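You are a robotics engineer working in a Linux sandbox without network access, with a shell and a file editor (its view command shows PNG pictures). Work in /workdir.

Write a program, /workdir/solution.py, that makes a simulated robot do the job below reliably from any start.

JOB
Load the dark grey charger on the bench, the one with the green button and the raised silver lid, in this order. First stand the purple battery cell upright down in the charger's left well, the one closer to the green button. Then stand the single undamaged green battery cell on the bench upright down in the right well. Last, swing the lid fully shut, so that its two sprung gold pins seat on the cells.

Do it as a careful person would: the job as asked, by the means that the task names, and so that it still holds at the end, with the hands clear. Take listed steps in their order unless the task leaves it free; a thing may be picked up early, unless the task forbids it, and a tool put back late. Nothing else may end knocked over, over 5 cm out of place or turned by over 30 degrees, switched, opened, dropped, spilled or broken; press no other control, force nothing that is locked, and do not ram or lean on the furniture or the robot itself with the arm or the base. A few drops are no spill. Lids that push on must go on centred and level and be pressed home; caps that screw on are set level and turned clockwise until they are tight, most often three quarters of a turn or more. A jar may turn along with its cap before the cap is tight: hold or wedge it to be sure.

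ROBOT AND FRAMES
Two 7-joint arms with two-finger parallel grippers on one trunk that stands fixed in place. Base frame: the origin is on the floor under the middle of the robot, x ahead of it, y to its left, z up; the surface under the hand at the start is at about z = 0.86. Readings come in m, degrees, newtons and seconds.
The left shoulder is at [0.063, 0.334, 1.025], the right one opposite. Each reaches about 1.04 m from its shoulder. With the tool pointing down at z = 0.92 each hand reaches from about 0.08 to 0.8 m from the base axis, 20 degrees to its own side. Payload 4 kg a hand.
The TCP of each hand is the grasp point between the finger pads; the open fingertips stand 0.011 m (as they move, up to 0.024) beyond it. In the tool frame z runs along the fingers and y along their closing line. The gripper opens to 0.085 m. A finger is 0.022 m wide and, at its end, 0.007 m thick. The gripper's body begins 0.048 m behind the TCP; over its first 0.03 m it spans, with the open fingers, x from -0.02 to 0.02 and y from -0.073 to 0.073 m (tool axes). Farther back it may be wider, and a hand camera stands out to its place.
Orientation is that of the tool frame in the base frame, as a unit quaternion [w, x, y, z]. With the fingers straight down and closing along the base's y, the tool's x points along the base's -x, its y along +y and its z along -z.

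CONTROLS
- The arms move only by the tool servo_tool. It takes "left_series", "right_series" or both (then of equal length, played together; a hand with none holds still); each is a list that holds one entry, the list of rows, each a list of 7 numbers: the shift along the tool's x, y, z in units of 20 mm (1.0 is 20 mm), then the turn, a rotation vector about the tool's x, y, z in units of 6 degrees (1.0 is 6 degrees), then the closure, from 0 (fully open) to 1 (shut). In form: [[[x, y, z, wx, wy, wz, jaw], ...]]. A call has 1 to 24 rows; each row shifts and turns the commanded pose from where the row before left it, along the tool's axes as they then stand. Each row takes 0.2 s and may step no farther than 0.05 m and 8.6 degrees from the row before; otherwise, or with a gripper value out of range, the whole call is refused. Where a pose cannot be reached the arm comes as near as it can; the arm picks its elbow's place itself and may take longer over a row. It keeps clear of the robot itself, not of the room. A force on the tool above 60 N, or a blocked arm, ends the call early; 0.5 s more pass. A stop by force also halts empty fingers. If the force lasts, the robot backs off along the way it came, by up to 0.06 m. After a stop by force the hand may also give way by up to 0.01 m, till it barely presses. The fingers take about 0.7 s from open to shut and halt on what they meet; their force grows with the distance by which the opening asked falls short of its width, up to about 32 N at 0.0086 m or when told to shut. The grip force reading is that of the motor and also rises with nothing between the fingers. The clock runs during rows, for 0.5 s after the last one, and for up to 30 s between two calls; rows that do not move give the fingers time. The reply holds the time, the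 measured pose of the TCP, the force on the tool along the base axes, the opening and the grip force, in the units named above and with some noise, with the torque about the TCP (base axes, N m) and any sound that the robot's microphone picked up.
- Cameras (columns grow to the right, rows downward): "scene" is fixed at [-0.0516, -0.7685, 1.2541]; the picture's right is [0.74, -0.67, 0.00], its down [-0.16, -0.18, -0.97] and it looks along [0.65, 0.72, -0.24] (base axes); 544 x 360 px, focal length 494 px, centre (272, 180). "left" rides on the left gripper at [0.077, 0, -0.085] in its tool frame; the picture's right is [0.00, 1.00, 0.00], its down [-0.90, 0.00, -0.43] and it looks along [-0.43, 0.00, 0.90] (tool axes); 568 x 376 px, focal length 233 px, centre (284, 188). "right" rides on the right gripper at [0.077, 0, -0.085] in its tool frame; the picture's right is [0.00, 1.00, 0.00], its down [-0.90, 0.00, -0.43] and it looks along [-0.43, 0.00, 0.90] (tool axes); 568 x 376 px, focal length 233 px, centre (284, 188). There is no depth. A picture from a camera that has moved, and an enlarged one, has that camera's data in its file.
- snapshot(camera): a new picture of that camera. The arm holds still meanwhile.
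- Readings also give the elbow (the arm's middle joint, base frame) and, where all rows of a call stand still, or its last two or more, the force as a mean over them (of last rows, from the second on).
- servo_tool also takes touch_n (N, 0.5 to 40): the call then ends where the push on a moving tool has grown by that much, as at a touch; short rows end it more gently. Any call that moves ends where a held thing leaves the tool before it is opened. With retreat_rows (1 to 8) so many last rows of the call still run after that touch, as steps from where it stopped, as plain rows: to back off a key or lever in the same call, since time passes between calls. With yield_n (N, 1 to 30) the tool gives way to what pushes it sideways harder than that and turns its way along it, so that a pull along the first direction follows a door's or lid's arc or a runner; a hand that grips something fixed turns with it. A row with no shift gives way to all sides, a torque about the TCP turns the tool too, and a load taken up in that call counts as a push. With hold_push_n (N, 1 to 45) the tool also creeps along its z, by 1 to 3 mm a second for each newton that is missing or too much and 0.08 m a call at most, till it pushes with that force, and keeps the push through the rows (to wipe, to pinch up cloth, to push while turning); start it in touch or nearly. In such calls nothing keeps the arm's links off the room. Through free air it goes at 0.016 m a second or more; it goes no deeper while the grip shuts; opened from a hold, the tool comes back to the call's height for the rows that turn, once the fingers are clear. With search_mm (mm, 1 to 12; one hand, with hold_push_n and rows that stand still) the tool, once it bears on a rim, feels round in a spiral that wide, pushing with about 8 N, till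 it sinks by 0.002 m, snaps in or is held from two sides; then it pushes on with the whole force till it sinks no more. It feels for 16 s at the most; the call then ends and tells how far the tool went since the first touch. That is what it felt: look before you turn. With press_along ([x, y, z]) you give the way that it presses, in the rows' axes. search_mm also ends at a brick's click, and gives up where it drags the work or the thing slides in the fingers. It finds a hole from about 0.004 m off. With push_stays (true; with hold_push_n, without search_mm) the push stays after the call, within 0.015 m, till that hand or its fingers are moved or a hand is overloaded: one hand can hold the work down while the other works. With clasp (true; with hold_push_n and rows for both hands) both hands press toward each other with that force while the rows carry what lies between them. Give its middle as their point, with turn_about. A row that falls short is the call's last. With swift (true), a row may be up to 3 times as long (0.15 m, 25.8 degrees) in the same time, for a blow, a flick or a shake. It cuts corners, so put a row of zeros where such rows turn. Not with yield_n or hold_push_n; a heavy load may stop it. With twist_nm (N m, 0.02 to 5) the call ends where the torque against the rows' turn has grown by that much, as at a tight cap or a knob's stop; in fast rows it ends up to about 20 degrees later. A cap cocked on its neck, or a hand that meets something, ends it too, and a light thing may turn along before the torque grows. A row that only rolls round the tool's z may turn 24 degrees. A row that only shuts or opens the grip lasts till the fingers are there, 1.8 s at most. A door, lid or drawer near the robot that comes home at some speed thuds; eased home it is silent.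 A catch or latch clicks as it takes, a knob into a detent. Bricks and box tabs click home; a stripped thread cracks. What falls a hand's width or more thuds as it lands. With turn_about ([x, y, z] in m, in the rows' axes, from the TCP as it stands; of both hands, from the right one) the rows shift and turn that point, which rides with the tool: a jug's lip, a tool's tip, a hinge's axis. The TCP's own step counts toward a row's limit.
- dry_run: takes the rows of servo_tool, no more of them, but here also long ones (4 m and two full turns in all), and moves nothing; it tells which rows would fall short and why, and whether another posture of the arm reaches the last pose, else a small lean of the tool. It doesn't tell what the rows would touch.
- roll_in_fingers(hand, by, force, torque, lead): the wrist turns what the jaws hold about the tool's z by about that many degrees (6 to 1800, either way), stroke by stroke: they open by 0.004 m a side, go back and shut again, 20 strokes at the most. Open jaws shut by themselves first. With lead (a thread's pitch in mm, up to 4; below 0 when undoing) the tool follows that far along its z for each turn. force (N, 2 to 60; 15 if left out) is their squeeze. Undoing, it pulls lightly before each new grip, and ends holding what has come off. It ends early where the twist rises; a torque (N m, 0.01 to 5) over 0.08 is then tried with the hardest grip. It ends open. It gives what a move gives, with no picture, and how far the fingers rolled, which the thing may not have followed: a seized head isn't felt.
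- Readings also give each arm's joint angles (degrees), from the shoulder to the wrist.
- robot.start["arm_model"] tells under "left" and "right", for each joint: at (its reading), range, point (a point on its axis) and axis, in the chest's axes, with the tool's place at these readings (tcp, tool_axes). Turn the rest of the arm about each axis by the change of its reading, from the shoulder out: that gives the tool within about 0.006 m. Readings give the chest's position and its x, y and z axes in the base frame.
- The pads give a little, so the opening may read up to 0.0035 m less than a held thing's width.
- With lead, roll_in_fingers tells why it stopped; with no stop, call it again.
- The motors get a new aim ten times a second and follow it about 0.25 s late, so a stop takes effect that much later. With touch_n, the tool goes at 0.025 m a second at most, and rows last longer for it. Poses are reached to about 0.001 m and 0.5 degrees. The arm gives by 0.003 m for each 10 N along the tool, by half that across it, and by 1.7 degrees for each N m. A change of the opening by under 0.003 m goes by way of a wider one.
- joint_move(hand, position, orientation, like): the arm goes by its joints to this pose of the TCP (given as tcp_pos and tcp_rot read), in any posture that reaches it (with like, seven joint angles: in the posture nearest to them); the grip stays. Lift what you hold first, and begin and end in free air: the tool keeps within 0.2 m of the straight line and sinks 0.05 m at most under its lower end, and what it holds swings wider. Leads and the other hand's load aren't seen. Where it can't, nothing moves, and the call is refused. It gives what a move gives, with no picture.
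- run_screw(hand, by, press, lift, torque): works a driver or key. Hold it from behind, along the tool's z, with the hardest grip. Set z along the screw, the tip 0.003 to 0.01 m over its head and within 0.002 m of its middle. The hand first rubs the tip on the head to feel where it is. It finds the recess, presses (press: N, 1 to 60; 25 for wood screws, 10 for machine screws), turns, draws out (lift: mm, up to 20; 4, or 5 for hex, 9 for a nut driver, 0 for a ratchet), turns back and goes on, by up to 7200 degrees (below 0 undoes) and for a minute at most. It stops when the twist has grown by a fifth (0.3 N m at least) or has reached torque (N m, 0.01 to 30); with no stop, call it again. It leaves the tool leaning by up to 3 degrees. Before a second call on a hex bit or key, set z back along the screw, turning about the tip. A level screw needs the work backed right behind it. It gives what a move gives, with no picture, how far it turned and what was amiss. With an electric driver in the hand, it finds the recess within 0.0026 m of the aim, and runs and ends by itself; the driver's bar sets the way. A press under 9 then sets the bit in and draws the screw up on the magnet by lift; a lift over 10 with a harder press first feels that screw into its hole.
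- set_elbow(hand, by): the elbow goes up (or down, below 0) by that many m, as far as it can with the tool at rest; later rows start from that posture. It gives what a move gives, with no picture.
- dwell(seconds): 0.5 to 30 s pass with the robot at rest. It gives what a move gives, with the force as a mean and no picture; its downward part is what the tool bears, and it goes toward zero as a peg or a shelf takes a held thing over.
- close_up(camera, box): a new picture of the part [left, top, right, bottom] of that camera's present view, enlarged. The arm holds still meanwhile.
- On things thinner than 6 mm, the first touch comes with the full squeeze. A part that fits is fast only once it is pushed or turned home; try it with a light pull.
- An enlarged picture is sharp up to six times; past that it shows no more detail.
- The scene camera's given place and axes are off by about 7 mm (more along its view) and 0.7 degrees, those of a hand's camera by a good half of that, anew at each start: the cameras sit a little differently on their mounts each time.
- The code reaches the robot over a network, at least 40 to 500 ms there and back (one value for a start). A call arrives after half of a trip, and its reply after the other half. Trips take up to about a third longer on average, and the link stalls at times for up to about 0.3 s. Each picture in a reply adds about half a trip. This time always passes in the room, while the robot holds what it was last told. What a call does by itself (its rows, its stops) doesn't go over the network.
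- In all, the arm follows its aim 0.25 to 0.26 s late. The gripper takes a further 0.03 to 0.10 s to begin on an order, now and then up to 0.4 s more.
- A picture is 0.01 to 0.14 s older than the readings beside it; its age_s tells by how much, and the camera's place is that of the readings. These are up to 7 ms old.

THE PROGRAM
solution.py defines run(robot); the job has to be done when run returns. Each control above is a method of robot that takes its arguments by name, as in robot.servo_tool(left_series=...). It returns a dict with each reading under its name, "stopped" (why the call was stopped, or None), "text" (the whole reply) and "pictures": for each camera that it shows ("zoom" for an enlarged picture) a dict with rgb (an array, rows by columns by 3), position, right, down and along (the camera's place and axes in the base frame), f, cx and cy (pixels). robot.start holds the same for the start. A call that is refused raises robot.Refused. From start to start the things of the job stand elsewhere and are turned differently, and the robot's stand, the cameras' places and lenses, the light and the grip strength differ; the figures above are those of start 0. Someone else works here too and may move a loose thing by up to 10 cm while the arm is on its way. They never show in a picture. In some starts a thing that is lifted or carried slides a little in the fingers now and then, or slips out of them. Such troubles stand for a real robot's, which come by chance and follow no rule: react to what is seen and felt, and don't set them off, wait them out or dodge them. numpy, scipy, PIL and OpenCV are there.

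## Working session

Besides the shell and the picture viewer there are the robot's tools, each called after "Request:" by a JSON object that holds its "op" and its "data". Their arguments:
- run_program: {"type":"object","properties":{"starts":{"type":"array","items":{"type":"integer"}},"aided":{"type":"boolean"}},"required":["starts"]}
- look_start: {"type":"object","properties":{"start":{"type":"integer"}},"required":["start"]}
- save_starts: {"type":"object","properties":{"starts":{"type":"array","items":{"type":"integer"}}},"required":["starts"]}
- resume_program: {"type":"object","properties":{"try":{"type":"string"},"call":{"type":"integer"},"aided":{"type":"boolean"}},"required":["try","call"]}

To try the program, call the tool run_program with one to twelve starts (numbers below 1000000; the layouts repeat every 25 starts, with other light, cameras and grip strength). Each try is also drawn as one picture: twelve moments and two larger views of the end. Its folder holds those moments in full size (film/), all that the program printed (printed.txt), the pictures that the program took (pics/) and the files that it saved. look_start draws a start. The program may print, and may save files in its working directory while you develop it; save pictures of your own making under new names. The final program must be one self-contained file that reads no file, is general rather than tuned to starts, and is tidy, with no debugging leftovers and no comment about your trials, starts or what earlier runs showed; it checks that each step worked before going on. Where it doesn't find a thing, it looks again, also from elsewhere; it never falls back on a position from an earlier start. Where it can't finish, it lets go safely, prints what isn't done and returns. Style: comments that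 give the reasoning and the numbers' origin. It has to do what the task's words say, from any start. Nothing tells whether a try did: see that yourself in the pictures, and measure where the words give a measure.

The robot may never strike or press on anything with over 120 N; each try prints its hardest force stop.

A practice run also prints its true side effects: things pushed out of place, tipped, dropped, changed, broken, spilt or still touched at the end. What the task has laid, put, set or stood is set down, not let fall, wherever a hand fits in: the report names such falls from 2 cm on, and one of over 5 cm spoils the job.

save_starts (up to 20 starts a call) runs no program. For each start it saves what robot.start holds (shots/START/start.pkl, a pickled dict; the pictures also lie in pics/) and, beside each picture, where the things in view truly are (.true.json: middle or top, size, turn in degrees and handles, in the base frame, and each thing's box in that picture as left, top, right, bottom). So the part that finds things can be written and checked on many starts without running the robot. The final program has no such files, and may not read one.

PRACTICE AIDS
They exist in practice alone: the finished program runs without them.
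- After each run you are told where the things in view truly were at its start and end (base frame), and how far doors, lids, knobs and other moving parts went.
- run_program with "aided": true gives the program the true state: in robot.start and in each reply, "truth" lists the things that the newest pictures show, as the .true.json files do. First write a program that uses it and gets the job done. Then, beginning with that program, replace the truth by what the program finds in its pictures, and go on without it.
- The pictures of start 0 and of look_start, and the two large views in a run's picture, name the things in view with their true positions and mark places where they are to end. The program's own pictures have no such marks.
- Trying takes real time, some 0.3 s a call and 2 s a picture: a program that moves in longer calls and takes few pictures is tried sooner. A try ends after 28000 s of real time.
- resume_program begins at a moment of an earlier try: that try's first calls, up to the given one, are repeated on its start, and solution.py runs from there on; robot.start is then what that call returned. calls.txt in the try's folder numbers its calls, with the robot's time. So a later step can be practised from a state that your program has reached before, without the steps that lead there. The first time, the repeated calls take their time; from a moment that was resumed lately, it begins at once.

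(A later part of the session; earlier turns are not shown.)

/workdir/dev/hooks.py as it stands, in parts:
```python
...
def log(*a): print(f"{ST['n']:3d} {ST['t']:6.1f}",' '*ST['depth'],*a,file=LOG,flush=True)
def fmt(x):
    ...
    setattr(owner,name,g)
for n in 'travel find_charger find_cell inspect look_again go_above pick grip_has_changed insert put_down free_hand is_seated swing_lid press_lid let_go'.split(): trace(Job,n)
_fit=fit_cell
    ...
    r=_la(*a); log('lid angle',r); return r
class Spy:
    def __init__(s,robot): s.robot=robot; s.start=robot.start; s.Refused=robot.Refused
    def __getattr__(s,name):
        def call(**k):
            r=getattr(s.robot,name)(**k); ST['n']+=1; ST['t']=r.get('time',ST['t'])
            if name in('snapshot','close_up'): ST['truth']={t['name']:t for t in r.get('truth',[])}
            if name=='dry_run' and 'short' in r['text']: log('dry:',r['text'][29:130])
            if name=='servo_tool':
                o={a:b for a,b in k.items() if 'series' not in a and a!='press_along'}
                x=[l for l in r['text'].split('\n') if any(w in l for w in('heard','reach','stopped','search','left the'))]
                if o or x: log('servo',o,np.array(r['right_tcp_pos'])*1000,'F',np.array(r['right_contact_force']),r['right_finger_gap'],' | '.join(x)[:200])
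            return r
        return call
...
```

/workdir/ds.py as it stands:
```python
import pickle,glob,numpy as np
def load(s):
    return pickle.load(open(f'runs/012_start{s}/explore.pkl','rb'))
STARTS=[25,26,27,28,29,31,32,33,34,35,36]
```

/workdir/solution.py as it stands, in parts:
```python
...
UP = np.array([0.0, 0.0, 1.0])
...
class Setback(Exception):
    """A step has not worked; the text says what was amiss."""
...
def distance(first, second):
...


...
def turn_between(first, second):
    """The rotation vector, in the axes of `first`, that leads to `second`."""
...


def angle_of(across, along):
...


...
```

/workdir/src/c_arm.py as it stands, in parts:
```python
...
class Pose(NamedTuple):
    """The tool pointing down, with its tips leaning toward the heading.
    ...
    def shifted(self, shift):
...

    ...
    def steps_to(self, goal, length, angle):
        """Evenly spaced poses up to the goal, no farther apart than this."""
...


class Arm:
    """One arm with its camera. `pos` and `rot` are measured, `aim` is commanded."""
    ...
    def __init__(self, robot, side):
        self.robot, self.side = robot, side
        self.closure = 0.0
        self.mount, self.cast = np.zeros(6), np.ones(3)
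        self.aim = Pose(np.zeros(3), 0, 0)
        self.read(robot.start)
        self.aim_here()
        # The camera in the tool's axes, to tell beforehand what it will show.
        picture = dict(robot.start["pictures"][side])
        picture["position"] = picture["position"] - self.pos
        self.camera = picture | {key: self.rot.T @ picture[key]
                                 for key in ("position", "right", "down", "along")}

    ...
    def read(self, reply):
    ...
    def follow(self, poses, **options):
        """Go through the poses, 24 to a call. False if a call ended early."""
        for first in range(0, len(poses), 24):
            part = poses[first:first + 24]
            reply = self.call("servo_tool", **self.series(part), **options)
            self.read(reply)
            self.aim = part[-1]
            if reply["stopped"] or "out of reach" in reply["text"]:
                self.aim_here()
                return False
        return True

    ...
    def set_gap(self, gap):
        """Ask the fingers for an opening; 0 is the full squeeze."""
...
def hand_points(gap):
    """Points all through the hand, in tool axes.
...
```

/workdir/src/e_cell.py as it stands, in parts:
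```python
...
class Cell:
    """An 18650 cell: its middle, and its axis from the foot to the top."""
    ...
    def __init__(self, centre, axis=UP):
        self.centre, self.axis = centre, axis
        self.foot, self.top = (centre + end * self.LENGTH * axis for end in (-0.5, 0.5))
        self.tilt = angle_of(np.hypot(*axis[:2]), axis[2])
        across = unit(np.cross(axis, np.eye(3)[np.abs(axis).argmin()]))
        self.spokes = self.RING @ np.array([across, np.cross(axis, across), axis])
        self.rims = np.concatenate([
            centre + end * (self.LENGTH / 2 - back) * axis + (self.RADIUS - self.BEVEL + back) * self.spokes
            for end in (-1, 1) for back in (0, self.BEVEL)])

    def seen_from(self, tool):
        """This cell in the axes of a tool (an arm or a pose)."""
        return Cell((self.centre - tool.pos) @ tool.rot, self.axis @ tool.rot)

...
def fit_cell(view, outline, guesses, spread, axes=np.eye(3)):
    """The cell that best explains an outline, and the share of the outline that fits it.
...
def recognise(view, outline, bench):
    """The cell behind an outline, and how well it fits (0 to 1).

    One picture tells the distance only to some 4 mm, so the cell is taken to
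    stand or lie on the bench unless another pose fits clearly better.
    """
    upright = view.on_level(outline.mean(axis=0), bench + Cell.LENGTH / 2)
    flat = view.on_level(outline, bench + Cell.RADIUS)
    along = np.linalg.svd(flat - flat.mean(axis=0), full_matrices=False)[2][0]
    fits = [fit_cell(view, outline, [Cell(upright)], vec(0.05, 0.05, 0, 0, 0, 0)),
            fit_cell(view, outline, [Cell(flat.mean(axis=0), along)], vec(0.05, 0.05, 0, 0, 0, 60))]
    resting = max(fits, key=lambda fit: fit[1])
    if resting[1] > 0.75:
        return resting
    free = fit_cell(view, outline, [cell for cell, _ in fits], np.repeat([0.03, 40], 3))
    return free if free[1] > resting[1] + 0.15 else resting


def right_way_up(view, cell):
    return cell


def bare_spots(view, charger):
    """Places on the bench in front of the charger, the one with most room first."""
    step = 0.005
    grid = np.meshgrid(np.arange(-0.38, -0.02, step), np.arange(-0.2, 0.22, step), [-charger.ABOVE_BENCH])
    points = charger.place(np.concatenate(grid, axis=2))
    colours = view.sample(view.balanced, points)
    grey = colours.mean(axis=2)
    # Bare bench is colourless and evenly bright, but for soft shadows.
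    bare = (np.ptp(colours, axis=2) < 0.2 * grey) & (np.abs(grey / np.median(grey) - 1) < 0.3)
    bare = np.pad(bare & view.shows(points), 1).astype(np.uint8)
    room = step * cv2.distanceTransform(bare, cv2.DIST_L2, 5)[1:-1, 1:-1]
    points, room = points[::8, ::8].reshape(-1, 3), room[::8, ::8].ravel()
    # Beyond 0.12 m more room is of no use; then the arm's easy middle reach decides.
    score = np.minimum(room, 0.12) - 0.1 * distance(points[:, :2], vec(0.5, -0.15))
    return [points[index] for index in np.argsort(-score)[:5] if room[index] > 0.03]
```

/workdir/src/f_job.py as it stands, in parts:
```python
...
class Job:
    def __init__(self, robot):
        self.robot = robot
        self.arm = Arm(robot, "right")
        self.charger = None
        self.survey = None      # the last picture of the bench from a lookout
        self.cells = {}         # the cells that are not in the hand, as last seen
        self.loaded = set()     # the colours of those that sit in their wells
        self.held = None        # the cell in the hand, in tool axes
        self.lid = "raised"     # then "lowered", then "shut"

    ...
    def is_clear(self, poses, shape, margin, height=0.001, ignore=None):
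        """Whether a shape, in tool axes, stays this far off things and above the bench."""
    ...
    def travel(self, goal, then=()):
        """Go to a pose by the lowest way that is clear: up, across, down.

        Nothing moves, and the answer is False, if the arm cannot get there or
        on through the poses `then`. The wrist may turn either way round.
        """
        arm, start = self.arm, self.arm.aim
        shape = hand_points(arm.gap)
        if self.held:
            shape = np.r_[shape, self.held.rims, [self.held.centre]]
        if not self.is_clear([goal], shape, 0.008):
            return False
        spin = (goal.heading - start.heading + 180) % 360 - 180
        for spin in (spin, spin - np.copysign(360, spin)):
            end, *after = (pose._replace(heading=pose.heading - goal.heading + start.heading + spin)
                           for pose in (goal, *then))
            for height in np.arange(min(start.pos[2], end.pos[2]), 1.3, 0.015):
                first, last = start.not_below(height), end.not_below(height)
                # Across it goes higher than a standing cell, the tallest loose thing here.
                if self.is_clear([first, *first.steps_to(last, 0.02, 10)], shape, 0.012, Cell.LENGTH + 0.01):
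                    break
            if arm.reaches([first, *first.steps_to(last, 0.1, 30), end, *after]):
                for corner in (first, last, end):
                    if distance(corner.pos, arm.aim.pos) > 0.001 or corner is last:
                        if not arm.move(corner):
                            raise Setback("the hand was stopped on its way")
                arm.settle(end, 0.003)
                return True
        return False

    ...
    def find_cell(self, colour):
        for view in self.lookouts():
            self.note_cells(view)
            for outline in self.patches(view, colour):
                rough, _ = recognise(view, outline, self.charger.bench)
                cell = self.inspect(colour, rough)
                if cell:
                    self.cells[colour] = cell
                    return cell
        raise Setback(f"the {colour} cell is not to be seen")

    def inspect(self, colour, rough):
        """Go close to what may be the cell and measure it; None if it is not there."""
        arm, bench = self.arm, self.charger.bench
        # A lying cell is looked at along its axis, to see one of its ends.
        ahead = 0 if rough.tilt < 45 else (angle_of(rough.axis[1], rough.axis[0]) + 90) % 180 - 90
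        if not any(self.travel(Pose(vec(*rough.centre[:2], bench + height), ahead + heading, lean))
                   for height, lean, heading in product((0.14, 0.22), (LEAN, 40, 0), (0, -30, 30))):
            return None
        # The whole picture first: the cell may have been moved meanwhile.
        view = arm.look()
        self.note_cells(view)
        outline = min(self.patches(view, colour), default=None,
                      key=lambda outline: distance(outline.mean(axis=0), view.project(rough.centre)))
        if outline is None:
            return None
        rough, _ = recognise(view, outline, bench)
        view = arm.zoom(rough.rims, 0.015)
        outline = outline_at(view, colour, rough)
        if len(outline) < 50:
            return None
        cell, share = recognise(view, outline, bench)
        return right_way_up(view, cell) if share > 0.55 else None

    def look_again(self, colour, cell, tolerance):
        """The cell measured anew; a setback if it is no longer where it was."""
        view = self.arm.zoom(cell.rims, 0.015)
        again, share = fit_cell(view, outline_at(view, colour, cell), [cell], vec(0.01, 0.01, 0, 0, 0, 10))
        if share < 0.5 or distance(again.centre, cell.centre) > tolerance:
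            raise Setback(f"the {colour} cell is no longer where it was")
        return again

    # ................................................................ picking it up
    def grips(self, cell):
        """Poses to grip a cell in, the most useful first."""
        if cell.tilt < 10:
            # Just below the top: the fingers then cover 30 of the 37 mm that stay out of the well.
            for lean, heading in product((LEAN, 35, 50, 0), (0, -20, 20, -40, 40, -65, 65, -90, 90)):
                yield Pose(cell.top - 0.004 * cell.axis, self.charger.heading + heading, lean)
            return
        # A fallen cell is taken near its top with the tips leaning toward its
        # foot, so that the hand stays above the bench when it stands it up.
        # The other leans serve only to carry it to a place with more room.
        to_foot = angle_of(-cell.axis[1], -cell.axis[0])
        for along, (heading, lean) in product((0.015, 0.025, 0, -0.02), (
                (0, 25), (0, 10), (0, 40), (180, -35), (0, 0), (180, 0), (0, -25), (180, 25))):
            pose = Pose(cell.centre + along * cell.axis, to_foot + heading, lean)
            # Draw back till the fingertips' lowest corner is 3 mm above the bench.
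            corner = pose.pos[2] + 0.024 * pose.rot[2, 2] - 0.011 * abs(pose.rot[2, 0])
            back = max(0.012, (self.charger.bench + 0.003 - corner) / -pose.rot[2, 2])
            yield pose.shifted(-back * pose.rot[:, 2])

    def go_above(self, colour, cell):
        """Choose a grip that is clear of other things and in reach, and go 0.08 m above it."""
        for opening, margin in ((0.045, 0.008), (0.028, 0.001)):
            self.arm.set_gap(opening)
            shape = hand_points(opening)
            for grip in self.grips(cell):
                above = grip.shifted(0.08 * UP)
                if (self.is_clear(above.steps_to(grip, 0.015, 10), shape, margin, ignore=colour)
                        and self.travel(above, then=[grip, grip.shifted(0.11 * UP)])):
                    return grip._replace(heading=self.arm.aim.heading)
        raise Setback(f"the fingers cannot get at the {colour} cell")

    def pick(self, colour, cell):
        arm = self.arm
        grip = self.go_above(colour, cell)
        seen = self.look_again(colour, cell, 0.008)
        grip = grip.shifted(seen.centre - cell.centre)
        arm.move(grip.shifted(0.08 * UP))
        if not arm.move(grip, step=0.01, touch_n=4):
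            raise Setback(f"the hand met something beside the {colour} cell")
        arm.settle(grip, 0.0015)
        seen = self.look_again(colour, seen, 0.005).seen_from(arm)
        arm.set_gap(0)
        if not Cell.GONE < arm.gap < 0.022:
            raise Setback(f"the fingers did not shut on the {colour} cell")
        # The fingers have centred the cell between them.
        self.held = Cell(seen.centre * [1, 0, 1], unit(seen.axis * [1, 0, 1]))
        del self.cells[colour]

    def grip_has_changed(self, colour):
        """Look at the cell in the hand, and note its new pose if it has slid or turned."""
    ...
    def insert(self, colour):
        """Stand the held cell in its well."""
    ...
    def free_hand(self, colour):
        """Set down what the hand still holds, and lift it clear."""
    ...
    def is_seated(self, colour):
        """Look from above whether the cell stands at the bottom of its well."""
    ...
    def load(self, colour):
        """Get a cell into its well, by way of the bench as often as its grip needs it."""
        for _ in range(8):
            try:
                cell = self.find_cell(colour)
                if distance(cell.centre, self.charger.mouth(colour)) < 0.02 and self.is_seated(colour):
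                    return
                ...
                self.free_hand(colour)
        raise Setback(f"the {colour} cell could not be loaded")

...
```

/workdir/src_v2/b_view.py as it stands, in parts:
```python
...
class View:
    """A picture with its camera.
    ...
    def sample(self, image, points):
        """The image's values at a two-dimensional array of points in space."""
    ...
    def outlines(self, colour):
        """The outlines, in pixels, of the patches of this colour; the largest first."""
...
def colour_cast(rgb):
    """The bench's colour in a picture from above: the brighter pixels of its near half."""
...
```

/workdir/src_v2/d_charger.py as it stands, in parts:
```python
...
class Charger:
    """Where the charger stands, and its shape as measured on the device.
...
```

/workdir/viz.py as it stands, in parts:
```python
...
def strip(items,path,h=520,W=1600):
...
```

Request:
{"op": "run_program", "data": {"starts": [52,53]}}

```text
start 52: the program ran to its end; ended at 134 s after 117 calls; force stops 0; side effects: none; picture: runs/016_start52/film.png
truly, at the start (base frame, m): purple battery cell middle [0.587, 0.061, 0.892], turned 109.0 degrees; left charger well top [0.68, -0.055, 0.872], turned 180.0 degrees; green battery cell middle [0.36, -0.047, 0.892], turned -20.0 degrees; right charger well top [0.68, -0.095, 0.872], turned 180.0 degrees; charger lid middle [0.767, -0.075, 1.004], turned to 100.0 degrees (shut 0.0, open 100.0); charger start button middle [0.655, 0.034, 0.904], slid to -0.0 (shut 0.0, open 0.004); marker pen middle [0.637, 0.2, 0.869], turned -96.0 degrees; module tray middle [0.469, 0.41, 0.87], turned 180.0 degrees
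truly, at the end (base frame, m): purple battery cell middle [0.681, -0.055, 0.904], turned 109.0 degrees; left charger well top [0.68, -0.055, 0.872], turned 180.0 degrees; green battery cell middle [0.68, -0.095, 0.905], turned -20.0 degrees; right charger well top [0.68, -0.095, 0.872], turned 180.0 degrees; charger lid middle [0.699, -0.075, 0.954], turned to -0.0 degrees (shut 0.0, open 100.0); module tray middle [0.469, 0.41, 0.87], turned 180.0 degrees; charger start button middle [0.655, 0.034, 0.904], slid to -0.0 (shut 0.0, open 0.004); kitchen scale tare button middle [0.616, 0.505, 0.879], slid to -0.0 (shut 0.0, open 0.002); charger mode switch middle [0.712, 0.021, 0.912], turned to 0.0 degrees (shut -60.0, open 60.0)
truly, parts that move: charger lid turns from 0 (shut) to 100 (open) degrees: 100 at the start, -0 to 100 on the way, -0 at the end; charger start button slides from 0 (shut) to 4 (open) mm: -0 at the start, -0 to -0 on the way, -0 at the end; kitchen scale tare button slides from 0 (shut) to 2 (open) mm: -0 at the start, -0 to -0 on the way, -0 at the end; charger mode switch turns from -60 (shut) to 60 (open) degrees: 0 at the start, 0 to 0 on the way, 0 at the end; charger right contact pin slides from 0 (shut) to 4 (open) mm: -0 at the start, -0 to 2.5 on the way, 2.4 at the end; charger left contact pin slides from 0 (shut) to 4 (open) mm: -0 at the start, -0 to 2.4 on the way, 2.4 at the end; scan button slides from 0 (shut) to 4 (open) mm: -0 at the start, -0 to -0 on the way, -0 at the end
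Done: both cells are in their wells and the lid is latched.

start 53: the program ran to its end; ended at 222 s after 166 calls; force stops 0; side effects: purple cell tipped; picture: runs/016_start53/film.png
truly, at the start (base frame, m): purple battery cell middle [0.52, -0.054, 0.892], turned 10.0 degrees; left charger well top [0.68, -0.105, 0.872], turned -180.0 degrees; green battery cell middle [0.502, -0.143, 0.892], turned 102.0 degrees; right charger well top [0.68, -0.145, 0.872], turned -180.0 degrees; charger lid middle [0.767, -0.125, 1.004], turned to 100.0 degrees (shut 0.0, open 100.0); tin lid middle [0.58, -0.6, 1.068], turned -90.0 degrees; charger start button middle [0.655, -0.016, 0.904], slid to -0.0 (shut 0.0, open 0.004); sponge middle [0.4, -0.62, 0.976]; quarantine tin middle [0.58, -0.6, 1.014], turned -90.0 degrees; charger mode switch middle [0.712, -0.029, 0.912], turned to 0.0 degrees (shut -60.0, open 60.0)
truly, at the end (base frame, m): purple battery cell middle [0.68, -0.105, 0.904], turned 70.0 degrees; left charger well top [0.68, -0.105, 0.872], turned -180.0 degrees; green battery cell middle [0.68, -0.144, 0.904], turned 99.0 degrees; right charger well top [0.68, -0.145, 0.872], turned -180.0 degrees; charger lid middle [0.699, -0.125, 0.954], turned to -0.0 degrees (shut 0.0, open 100.0); module tray middle [0.562, 0.433, 0.87], turned -180.0 degrees; charger start button middle [0.655, -0.016, 0.904], slid to -0.0 (shut 0.0, open 0.004); charger mode switch middle [0.712, -0.029, 0.912], turned to 0.0 degrees (shut -60.0, open 60.0)
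truly, parts that move: charger lid turns from 0 (shut) to 100 (open) degrees: 100 at the start, -0 to 100 on the way, -0 at the end; charger start button slides from 0 (shut) to 4 (open) mm: -0 at the start, -0 to -0 on the way, -0 at the end; charger mode switch turns from -60 (shut) to 60 (open) degrees: 0 at the start, 0 to 0 on the way, 0 at the end; charger right contact pin slides from 0 (shut) to 4 (open) mm: -0 at the start, -0 to 2.5 on the way, 2.4 at the end; charger left contact pin slides from 0 (shut) to 4 (open) mm: -0 at the start, -0 to 2.5 on the way, 2.4 at the end
Trying again: the hand was stopped on its way.
Trying again: the purple cell needs another grip.
Done: both cells are in their wells and the lid is latched.
```

View /workdir/runs/016_start53/film.png

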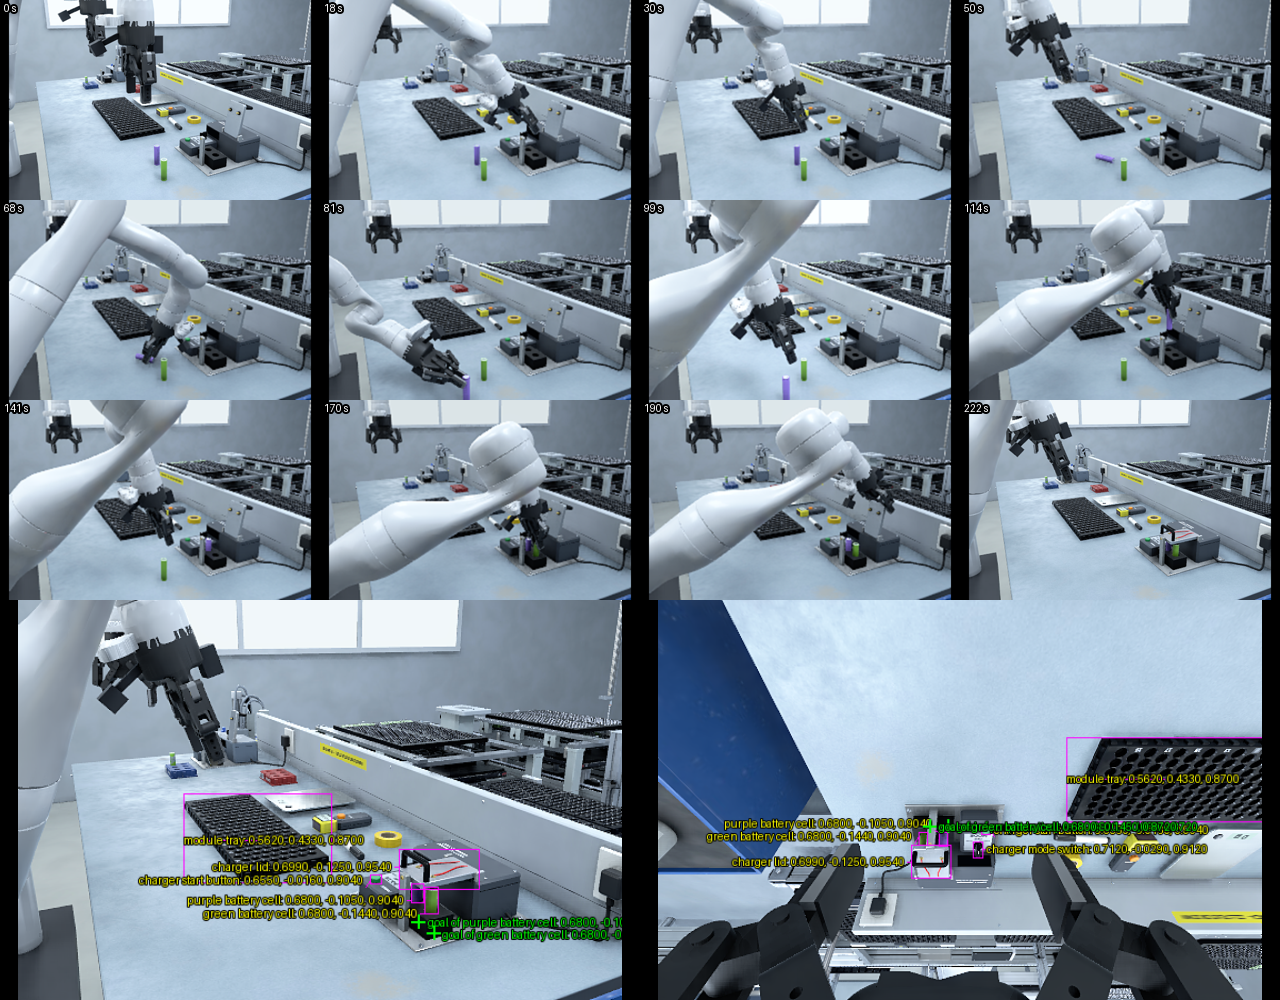

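```bash
cd /workdir && cut -c1-230 runs/016_start53/calls.txt | sed -n 1,112p; ls runs/016_start53/pics | grep png | tr '\n' ' '
```

```text
1 3.9 s joint_move
2 7.5 s joint_move
3 7.7 s snapshot
4 8.0 s dry_run
5 8.9 s servo_tool
6 9.1 s snapshot
7 9.4 s dry_run
8 11.9 s servo_tool
9 12.1 s snapshot
10 12.6 s dry_run
11 13.5 s servo_tool
12 13.7 s close_up
13 14.1 s dry_run
14 15.9 s servo_tool
15 16.1 s close_up
16 16.4 s dry_run
17 17.8 s servo_tool
18 18.0 s close_up
19 18.3 s dry_run
20 21.2 s servo_tool
21 21.5 s close_up
22 21.9 s dry_run
23 24.8 s servo_tool
24 25.0 s snapshot
25 25.9 s dry_run
26 28.0 s servo_tool
27 28.9 s servo_tool
28 29.2 s snapshot
29 30.0 s close_up
30 31.6 s servo_tool
31 31.9 s dry_run
32 32.7 s servo_tool
33 32.9 s close_up
34 34.0 s servo_tool
35 37.9 s servo_tool
36 38.8 s servo_tool
37 39.1 s close_up
38 40.6 s servo_tool
39 40.8 s dry_run
40 42.3 s servo_tool
41 43.3 s servo_tool
42 44.6 s servo_tool
43 45.5 s servo_tool
44 47.0 s servo_tool
45 47.3 s dry_run
46 49.5 s servo_tool
47 49.7 s snapshot
48 50.9 s dry_run
49 53.2 s servo_tool
50 53.4 s snapshot
51 54.3 s close_up
52 55.9 s servo_tool
53 56.1 s dry_run
54 61.6 s servo_tool
55 62.7 s servo_tool
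56 62.9 s close_up
57 63.9 s servo_tool
58 67.9 s servo_tool
59 68.1 s close_up
60 69.6 s servo_tool
61 69.8 s dry_run
62 70.1 s dry_run
63 70.3 s dry_run
64 71.8 s servo_tool
65 75.2 s servo_tool
66 76.3 s servo_tool
67 76.5 s close_up
68 80.9 s servo_tool
69 82.0 s servo_tool
70 83.8 s servo_tool
71 85.0 s servo_tool
72 85.9 s servo_tool
73 87.2 s servo_tool
74 87.4 s dry_run
75 87.6 s dry_run
76 93.2 s servo_tool
77 96.1 s servo_tool
78 96.3 s snapshot
79 97.1 s dry_run
80 99.2 s servo_tool
81 99.4 s snapshot
82 99.9 s close_up
83 101.5 s servo_tool
84 101.7 s dry_run
85 102.6 s servo_tool
86 102.8 s close_up
87 103.9 s servo_tool
88 107.8 s servo_tool
89 108.0 s close_up
90 109.4 s servo_tool
91 109.6 s dry_run
92 111.2 s servo_tool
93 113.6 s servo_tool
94 113.8 s close_up
95 117.4 s servo_tool
96 118.4 s servo_tool
97 119.3 s servo_tool
98 119.5 s close_up
99 123.3 s servo_tool
100 124.6 s servo_tool
101 126.4 s servo_tool
102 126.6 s dry_run
103 127.5 s servo_tool
104 127.7 s close_up
105 129.4 s servo_tool
106 129.6 s dry_run
107 132.5 s servo_tool
108 132.7 s snapshot
109 133.4 s dry_run
110 135.5 s servo_tool
111 135.7 s snapshot
112 136.5 s close_up
000_left.png 000_right.png 000_scene.png 004_right.png 007_right.png 010_right.png 014_zoom.png 017_zoom.png 021_zoom.png 024_zoom.png 028_right.png 032_right.png 033_zoom.png 038_zoom.png 043_zoom.png 055_right.png 058_right.png 059_zoom.png 066_zoom.png 070_zoom.png 079_zoom.png 093_right.png 097_right.png 098_zoom.png 102_zoom.png 106_zoom.png 112_zoom.png 116_zoom.png 123_zoom.png 128_right.png 131_right.png 132_zoom.png 136_zoom.png 140_zoom.png 146_zoom.png 149_zoom.png 151_zoom.png 160_zoom.png 163_zoom.png 166_zoom.png 172_right.png 
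```

```bash
cd /workdir && python3 - <<'E'
from viz import *
from PIL import Image
n='033_zoom 043_zoom 058_right 059_zoom 066_zoom 070_zoom 079_zoom 098_zoom 106_zoom 123_zoom'.split()
strip([(k,np.array(Image.open(f'runs/016_start53/pics/{k}.png').convert('RGB'))) for k in n],'pics/m.png',420)
E
ls runs/016_start53 runs/016_start53/film; cat runs/016_start53/printed.txt
```

```text
runs/016_start53:
calls.txt
film
film.png
pics
printed.txt
solution.py

runs/016_start53/film:
00_0s.png
01_18s.png
02_30s.png
03_50s.png
04_68s.png
05_81s.png
06_99s.png
07_114s.png
08_141s.png
09_170s.png
10_190s.png
11_222s.png
Trying again: the hand was stopped on its way.
Trying again: the purple cell needs another grip.
Done: both cells are in their wells and the lid is latched.
```

View /workdir/pics/m.png

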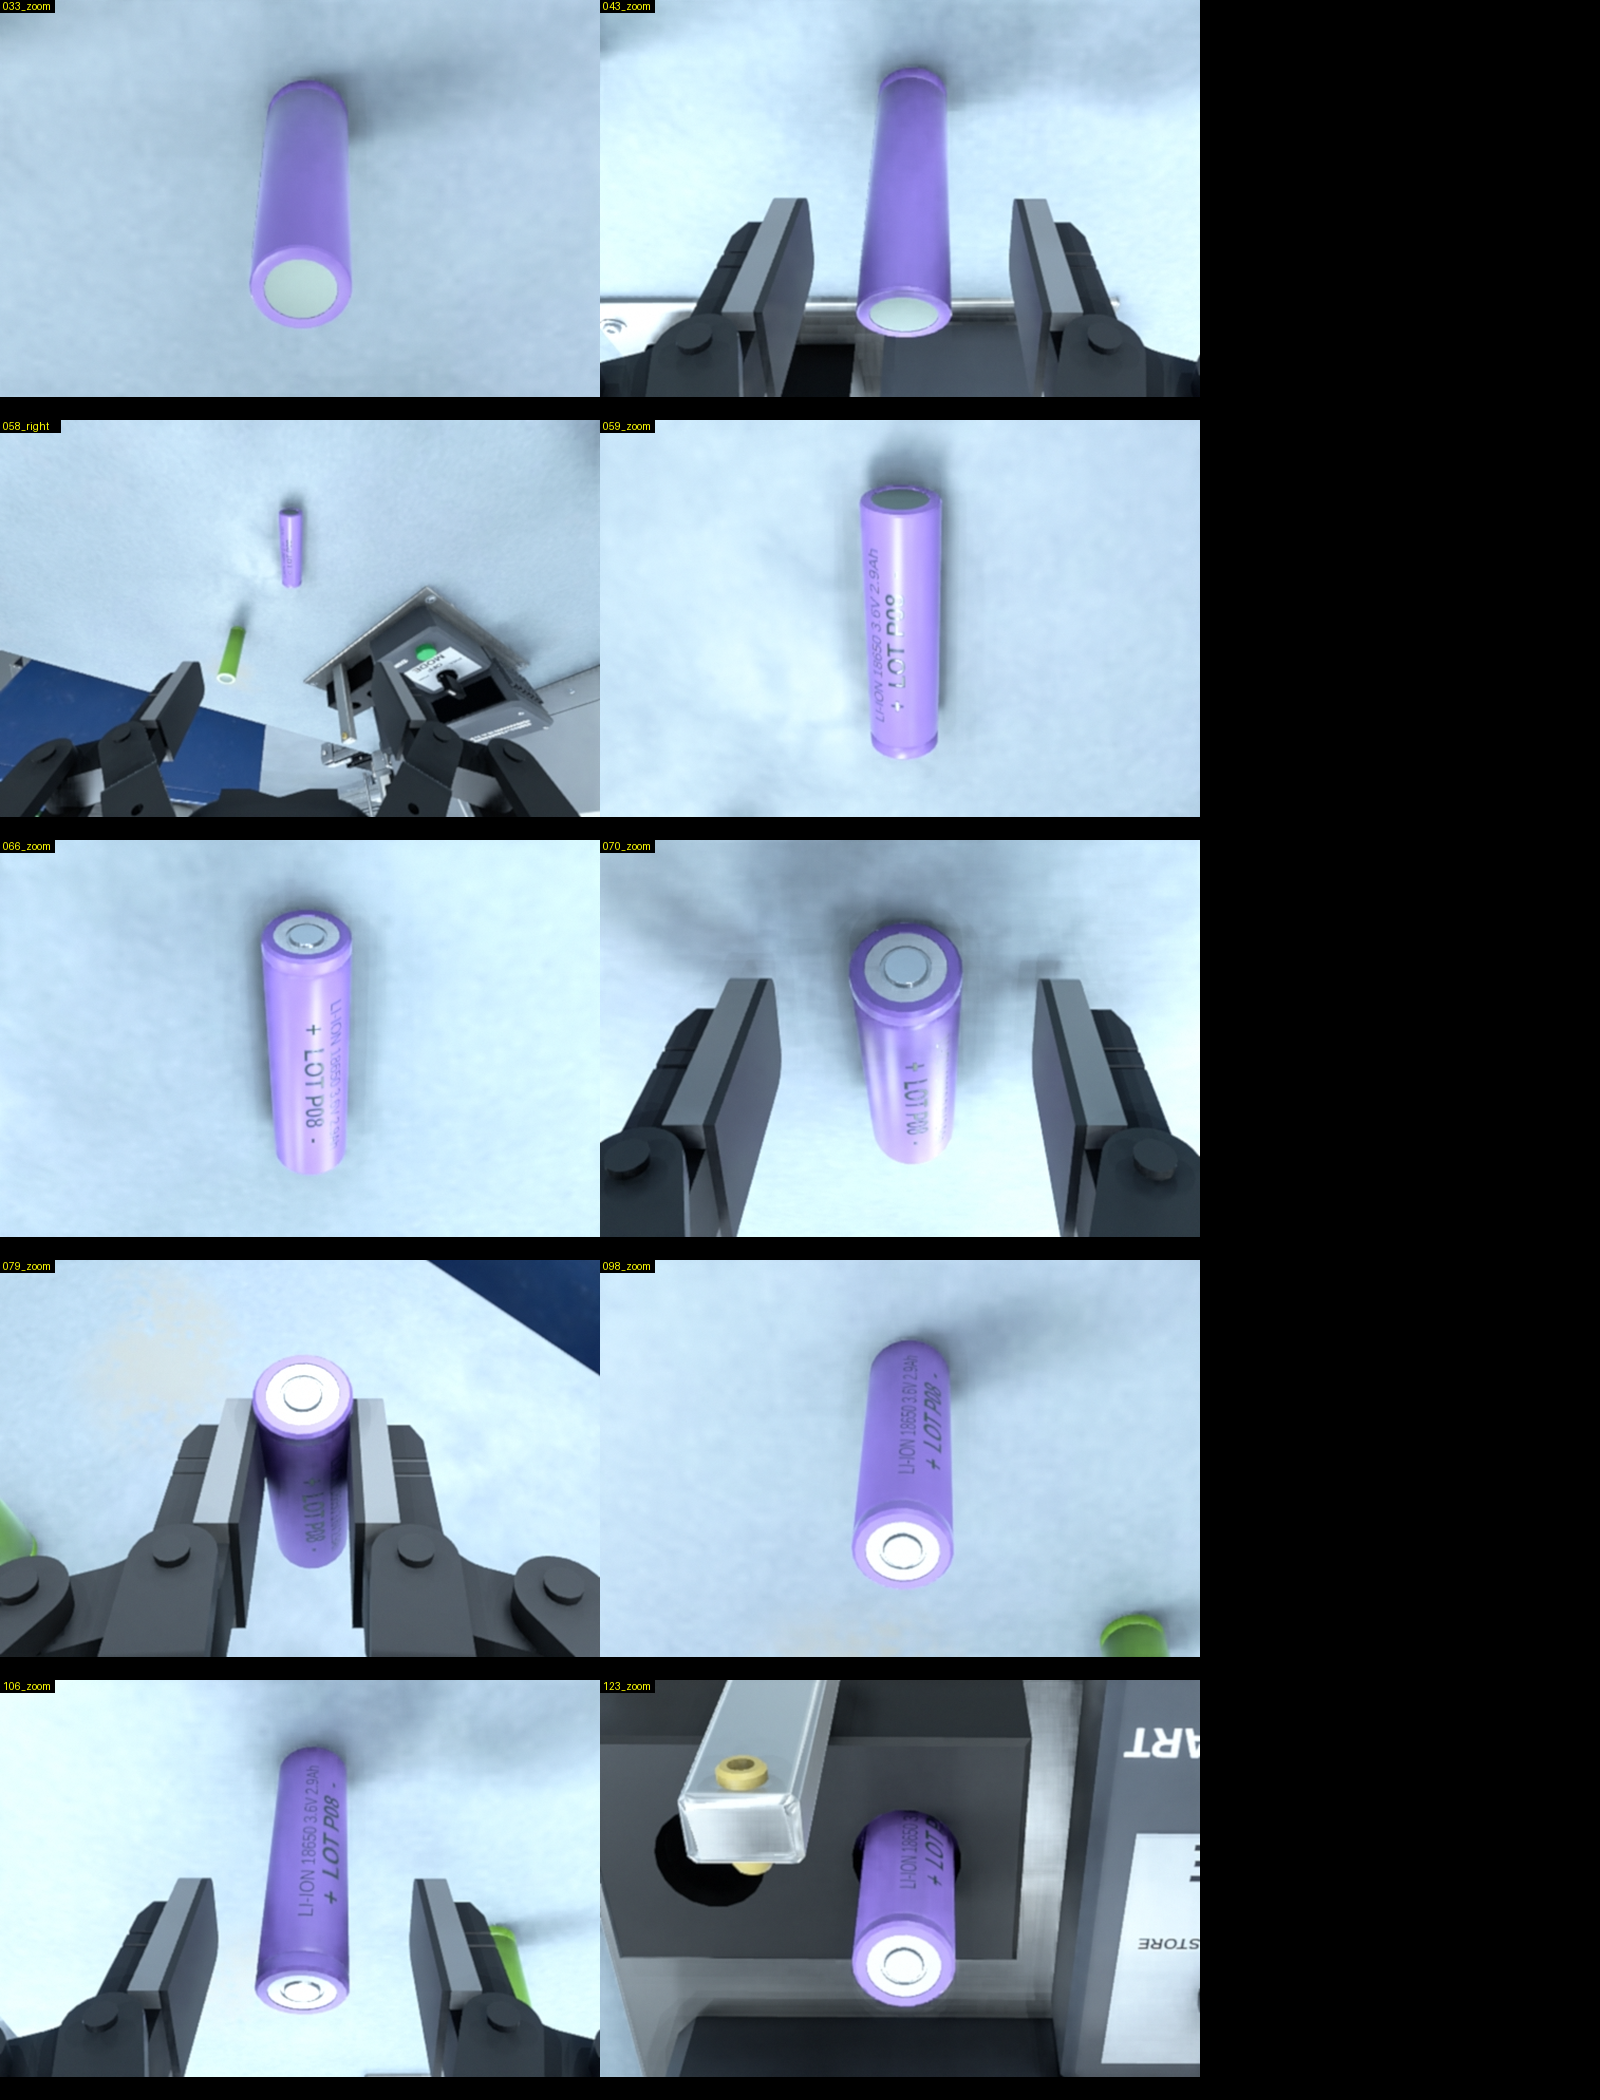

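```bash
cd /workdir && cat runs/016_start53/pics/059_zoom.json | head -c 600; echo; cat > t_end.py <<'E'
from ds import *
from viz import *
from src._load import load as L
import json
from PIL import Image
exec(L('abcde'))
np.set_printoptions(precision=3,suppress=True,linewidth=200)
def relief(view, cell):
    end = max((cell.foot, cell.top), key=lambda end: (view.origin - cell.centre) @ (end - cell.centre))
    out=[]
    radii = np.linspace(0.001, 0.0047, 20)
    grey = view.sample(view.grey, end + cell.spokes[:, None] * radii[:, None])
    out.append(np.median(np.ptp(grey,axis=1))/grey.mean())
    out.append(np.median(np.abs(np.diff(grey,axis=1)).sum(1))/grey.mean())
    out.append(np.percentile(np.ptp(grey,axis=1),30)/grey.mean())
    out.append(grey.mean())
    return np.array(out)
def pic(run,n):
    j=json.load(open(f'runs/{run}/pics/{n}.json')); j={k:(np.array(v) if isinstance(v,list) else v) for k,v in j.items()}
    j['rgb']=np.array(Image.open(f'runs/{run}/pics/{n}.png').convert('RGB')); return j
if __name__=='__main__':
    cal=pickle.load(open('cal.pkl','rb')); R=[]
    for s in STARTS:
        d=load(s); o,h,m,cast=cal[s]; m=np.r_[m[:3],np.degrees(m[3:])] if np.abs(m[3:]).max()<0.03 else m; ch=Charger(o,h); k=-1
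        for tag,p,pos,rot,tr in d[8:]:
            if tag=='s': k+=1; col=['purple','green'][k]
            if tag in('above_z','at_z'):
                v=View(p,m,cast); c,sh=recognise(v,v.outlines(col)[0],ch.bench); R.append(relief(v,c))
    print(np.mean(R,0),np.max(R,0),np.min(R,0))
    cast=colour_cast(pic('016_start53','004_right')['rgb'])
    for n in '033 038 043 059 066 070 098 102 106'.split():
        v=View(pic('016_start53',n+'_zoom'),cast=cast); c,sh=recognise(v,v.outlines('purple')[0],0.86); print(n,round(c.tilt),round(sh,2),relief(v,c))
E
python3 t_end.py
```

```text
{"position": [0.4389, 0.0658, 1.0572], "right": [0.8231, 0.568, -0.0041], "down": [0.4138, -0.5949, 0.689], "along": [0.3889, -0.5688, -0.7247], "f": 796.2, "cx": 314.8, "cy": 420.4, "age_s": 0.024}
[0.029 0.033 0.02  0.822] [0.074 0.074 0.046 1.004] [0.002 0.005 0.002 0.48 ]
033 0 1.0 [0.021 0.027 0.016 0.797]
038 0 1.0 [0.018 0.026 0.015 0.859]
043 0 0.96 [0.062 0.062 0.05  0.85 ]
059 90 0.99 [0.034 0.053 0.027 0.42 ]
066 90 0.79 [0.219 0.405 0.192 0.697]
070 58 0.8 [0.017 0.032 0.    0.504]
098 0 1.0 [0.252 0.505 0.166 0.956]
102 0 1.0 [0.238 0.476 0.118 0.967]
106 0 0.9 [0.188 0.305 0.108 0.965]
```

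```bash
cd /workdir && cat > ed.py <<'E'
def sub(p,old,new,count=1):
    p='/workdir/src/'+p; s=open(p).read(); assert s.count(old)>=1,old; open(p,'w').write(s.replace(old,new,count))
def between(p,a,b,new):
    p='/workdir/src/'+p; s=open(p).read(); i=s.index(a); j=s.index(b,i) if b else len(s); open(p,'w').write(s[:i]+new+s[j:])
E
python3 - <<'E'
from ed import *
e,f,c='e_cell.py','f_job.py','c_arm.py'
between(e,'def right_way_up','def bare_spots','''def relief(view, cell):
    """How uneven the cell's top looks: under 0.05 if flat, about 0.2 with the + button.

    The button's edge is a ring of 3.3 mm radius, which each spoke crosses.
    """
    grey = view.sample(view.grey, cell.top + cell.spokes[:, None] * np.linspace(0.001, 0.0047, 20)[:, None])
    slope = np.linspace(grey[:, 0], grey[:, -1], 20, axis=1)
    return np.median(np.ptp(grey - slope, axis=1)) / (grey.mean() + 0.01)


''')
sub(e,'''    free = fit_cell(view, outline, [cell for cell, _ in fits], np.repeat([0.03, 40], 3))
    return free if free[1] > resting[1] + 0.15 else resting
''','''    cell, share = fit_cell(view, outline, [cell for cell, _ in fits], np.repeat([0.03, 40], 3))
    return (cell if cell.tilt < 90 else cell.reversed(), share) if share > resting[1] + 0.15 else resting
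''')
sub(e,'''    def seen_from(self, tool):''','''    def reversed(self):
        return Cell(self.centre, -self.axis)

    def seen_from(self, tool):''')
sub(e,'''        self.tilt = angle_of(np.hypot(*axis[:2]), axis[2])
''','''        self.tilt = angle_of(np.hypot(*axis[:2]), axis[2])
        self.stands = self.tilt < 10
        self.to_foot = angle_of(-axis[1], -axis[0])
''')
sub(f,'''        self.loaded = set() ''','''        self.tops = {}          # the relief of each cell's upper end, as first seen
        self.blocked = []       # grips on the way to which the hand met something
        self.loaded = set() ''')
sub(f,'''                if cell:
                    self.cells[colour] = cell
                    return cell
''','''                if cell:
                    self.cells[colour] = cell
                    return cell if cell.stands else self.right_way_up(colour, cell)
''')
sub(f,'''        # A lying cell is looked at along its axis, to see one of its ends.
        ahead = 0 if rough.tilt < 45 else (angle_of(rough.axis[1], rough.axis[0]) + 90) % 180 - 90
''','')
sub(f,'ahead + heading, lean))','heading, lean))')
sub(f,'''        return right_way_up(view, cell) if share > 0.55 else None
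''','''        if share < 0.55:
            return None
        if cell.stands:
            self.tops.setdefault(colour, relief(view, cell))
        return cell

    def right_way_up(self, colour, cell):
        """Look at both ends of a fallen cell, and take for its top the one that was up before."""
        def mismatch(way):
            if not any(self.travel(Pose(way.top + height * UP, way.to_foot + heading, lean))
                       for height, lean, heading in product((0.12, 0.18), (40, 20), (0, -30, 30))):
                # Half way between a like and an unlike end, so that the other one decides.
                return 0.09
            view, way = self.look_again(colour, way, 0.02)
            return abs(relief(view, way) - self.tops.get(colour, 0))

        return min(cell, cell.reversed(), key=mismatch)
''')
sub(f,'''        """The cell measured anew; a setback if it is no longer where it was."""''','''        """A new picture and the cell in it; a setback if it is no longer where it was."""''')
sub(f,'        return again\n','        return view, again\n')
sub(f,'seen = self.look_again(colour, cell, 0.008)','_, seen = self.look_again(colour, cell, 0.008)')
sub(f,'''        seen = self.look_again(colour, seen, 0.005).seen_from(arm)
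''','''        _, seen = self.look_again(colour, seen, 0.005)
        seen = seen.seen_from(arm)
''')
sub(f,'if cell.tilt < 10:','if cell.stands:')
sub(f,'''        to_foot = angle_of(-cell.axis[1], -cell.axis[0])
''','')
sub(f,'to_foot + heading, lean)\n            # Draw back till the fingertips\' lowest corner is 3 mm above the bench.','cell.to_foot + heading, lean)\n            # Draw back till the fingertips\' lowest corner is 3 mm above what it lies on.')
sub(f,'''(self.charger.bench + 0.003 - corner)''','''(floor + 0.003 - corner)''')
sub(f,'''        for along, (heading, lean) in product(''','''        floor = max(self.charger.bench, cell.rims[:, 2].min())
        for along, (heading, lean) in product(''')
between(f,'    def go_above(self','    def pick(','''    def go_above(self, colour, cell):
        """Choose a grip that is clear of other things and in reach, and go 0.08 m above it."""
        def was_blocked(grip):
            return any(distance(grip.pos, old.pos) < 0.012 and distance(turn_between(grip.rot, old.rot), 0) < 25
                       for old in self.blocked)

        # Wide open where there is room, else with 5 mm to either side of the cell.
        for opening, margin in ((0.045, 0.008), (0.028, 0.001))[bool(self.blocked):]:
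            self.arm.set_gap(opening)
            shape = hand_points(opening)
            for grip in self.grips(cell):
                above = grip.shifted(0.08 * UP)
                if (not was_blocked(grip)
                        and self.is_clear(above.steps_to(grip, 0.015, 10), shape, margin, ignore=colour)
                        and self.travel(above, then=[grip, grip.shifted(0.11 * UP)])):
                    return grip._replace(heading=self.arm.aim.heading)
        raise Setback(f"the fingers cannot get at the {colour} cell")

''')
sub(f,'''touch_n=4):
''','''touch_n=4):
            self.blocked.append(grip)
''')
sub(f,'''        del self.cells[colour]
''','''        del self.cells[colour]
        self.blocked.clear()
''')
between(f,'''            try:
                cell = self.find_cell(colour)''','''        raise Setback(f"the {colour} cell could not''','''            try:
                self.pick(colour, self.find_cell(colour))
                self.insert(colour)
            except Setback as setback:
                print(f"Trying again: {setback}.")
                self.free_hand(colour)
            # Even a cell that has slipped out may have dropped into its well.
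            if self.is_seated(colour):
                return
''')
sub(f,'''raise Setback("the hand was stopped on its way")''','''raise Setback(f"the hand was stopped on its way ({arm.stopped})")''')
sub(c,'''            if reply["stopped"] or "out of reach" in reply["text"]:
''','''            self.stopped = reply["stopped"] or ("out of reach" if "out of reach" in reply["text"] else None)
            if self.stopped:
''')
sub(c,'''        self.closure = 0.0
''','''        self.closure = 0.0
        self.stopped = None     # why the last move ended early
''')
E
cat > dev/drop.py <<'E'


# ---- dev: let the cell go at a random point of its first carry, fingers shut again afterwards
_ins=Job.insert; DROP={'left':{'purple':1,'green':1},'armed':False}
def _insert(self,colour):
    DROP['armed']=DROP['left'][colour]>0 and self.held.axis[2]<-0.8
    if DROP['armed']: DROP['left'][colour]-=1
    try: return _ins(self,colour)
    finally: DROP['armed']=False
Job.insert=_insert
_series=Arm.series; _follow=Arm.follow
def _f(self,poses,**o):
    if DROP['armed'] and len(poses)>=2 and distance(poses[-1].pos[:2],self.aim.pos[:2])>0.03:
        DROP['armed']=False
        rng=np.random.default_rng(int(abs(self.pos[0]*1e4+self.pos[1]*3e4)))
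        k=int(rng.uniform(*DROP.get('range',(0,0.8)))*len(poses))
        def series(self,poses):
            s=_series(self,poses)
            for r in s['right_series'][0][k:k+2]: r[6]=0.68
            return s
        Arm.series=series; log('DROP at row',k,'of',len(poses),fmt(poses[k]))
        try: r=_follow(self,poses,**o)
        finally: Arm.series=_series
        _follow(self,[self.aim]*4); return r
    return _follow(self,poses,**o)
Arm.follow=_f
E
python3 - <<'E'
s=open('/workdir/dev/hooks.py').read()
s=s.replace("find_cell inspect","find_cell inspect right_way_up")
s=s.replace("class Spy:","""_rel=relief
def relief(*a):
    r=_rel(*a); log('relief',round(float(r),3)); return r
class Spy:""")
open('/workdir/dev/hooks.py','w').write(s)
E
python3 mk.py all dev/hooks.py dev/drop.py && python3 -c "import ast;ast.parse(open('solution.py').read())"
```

```text
(no output)
```

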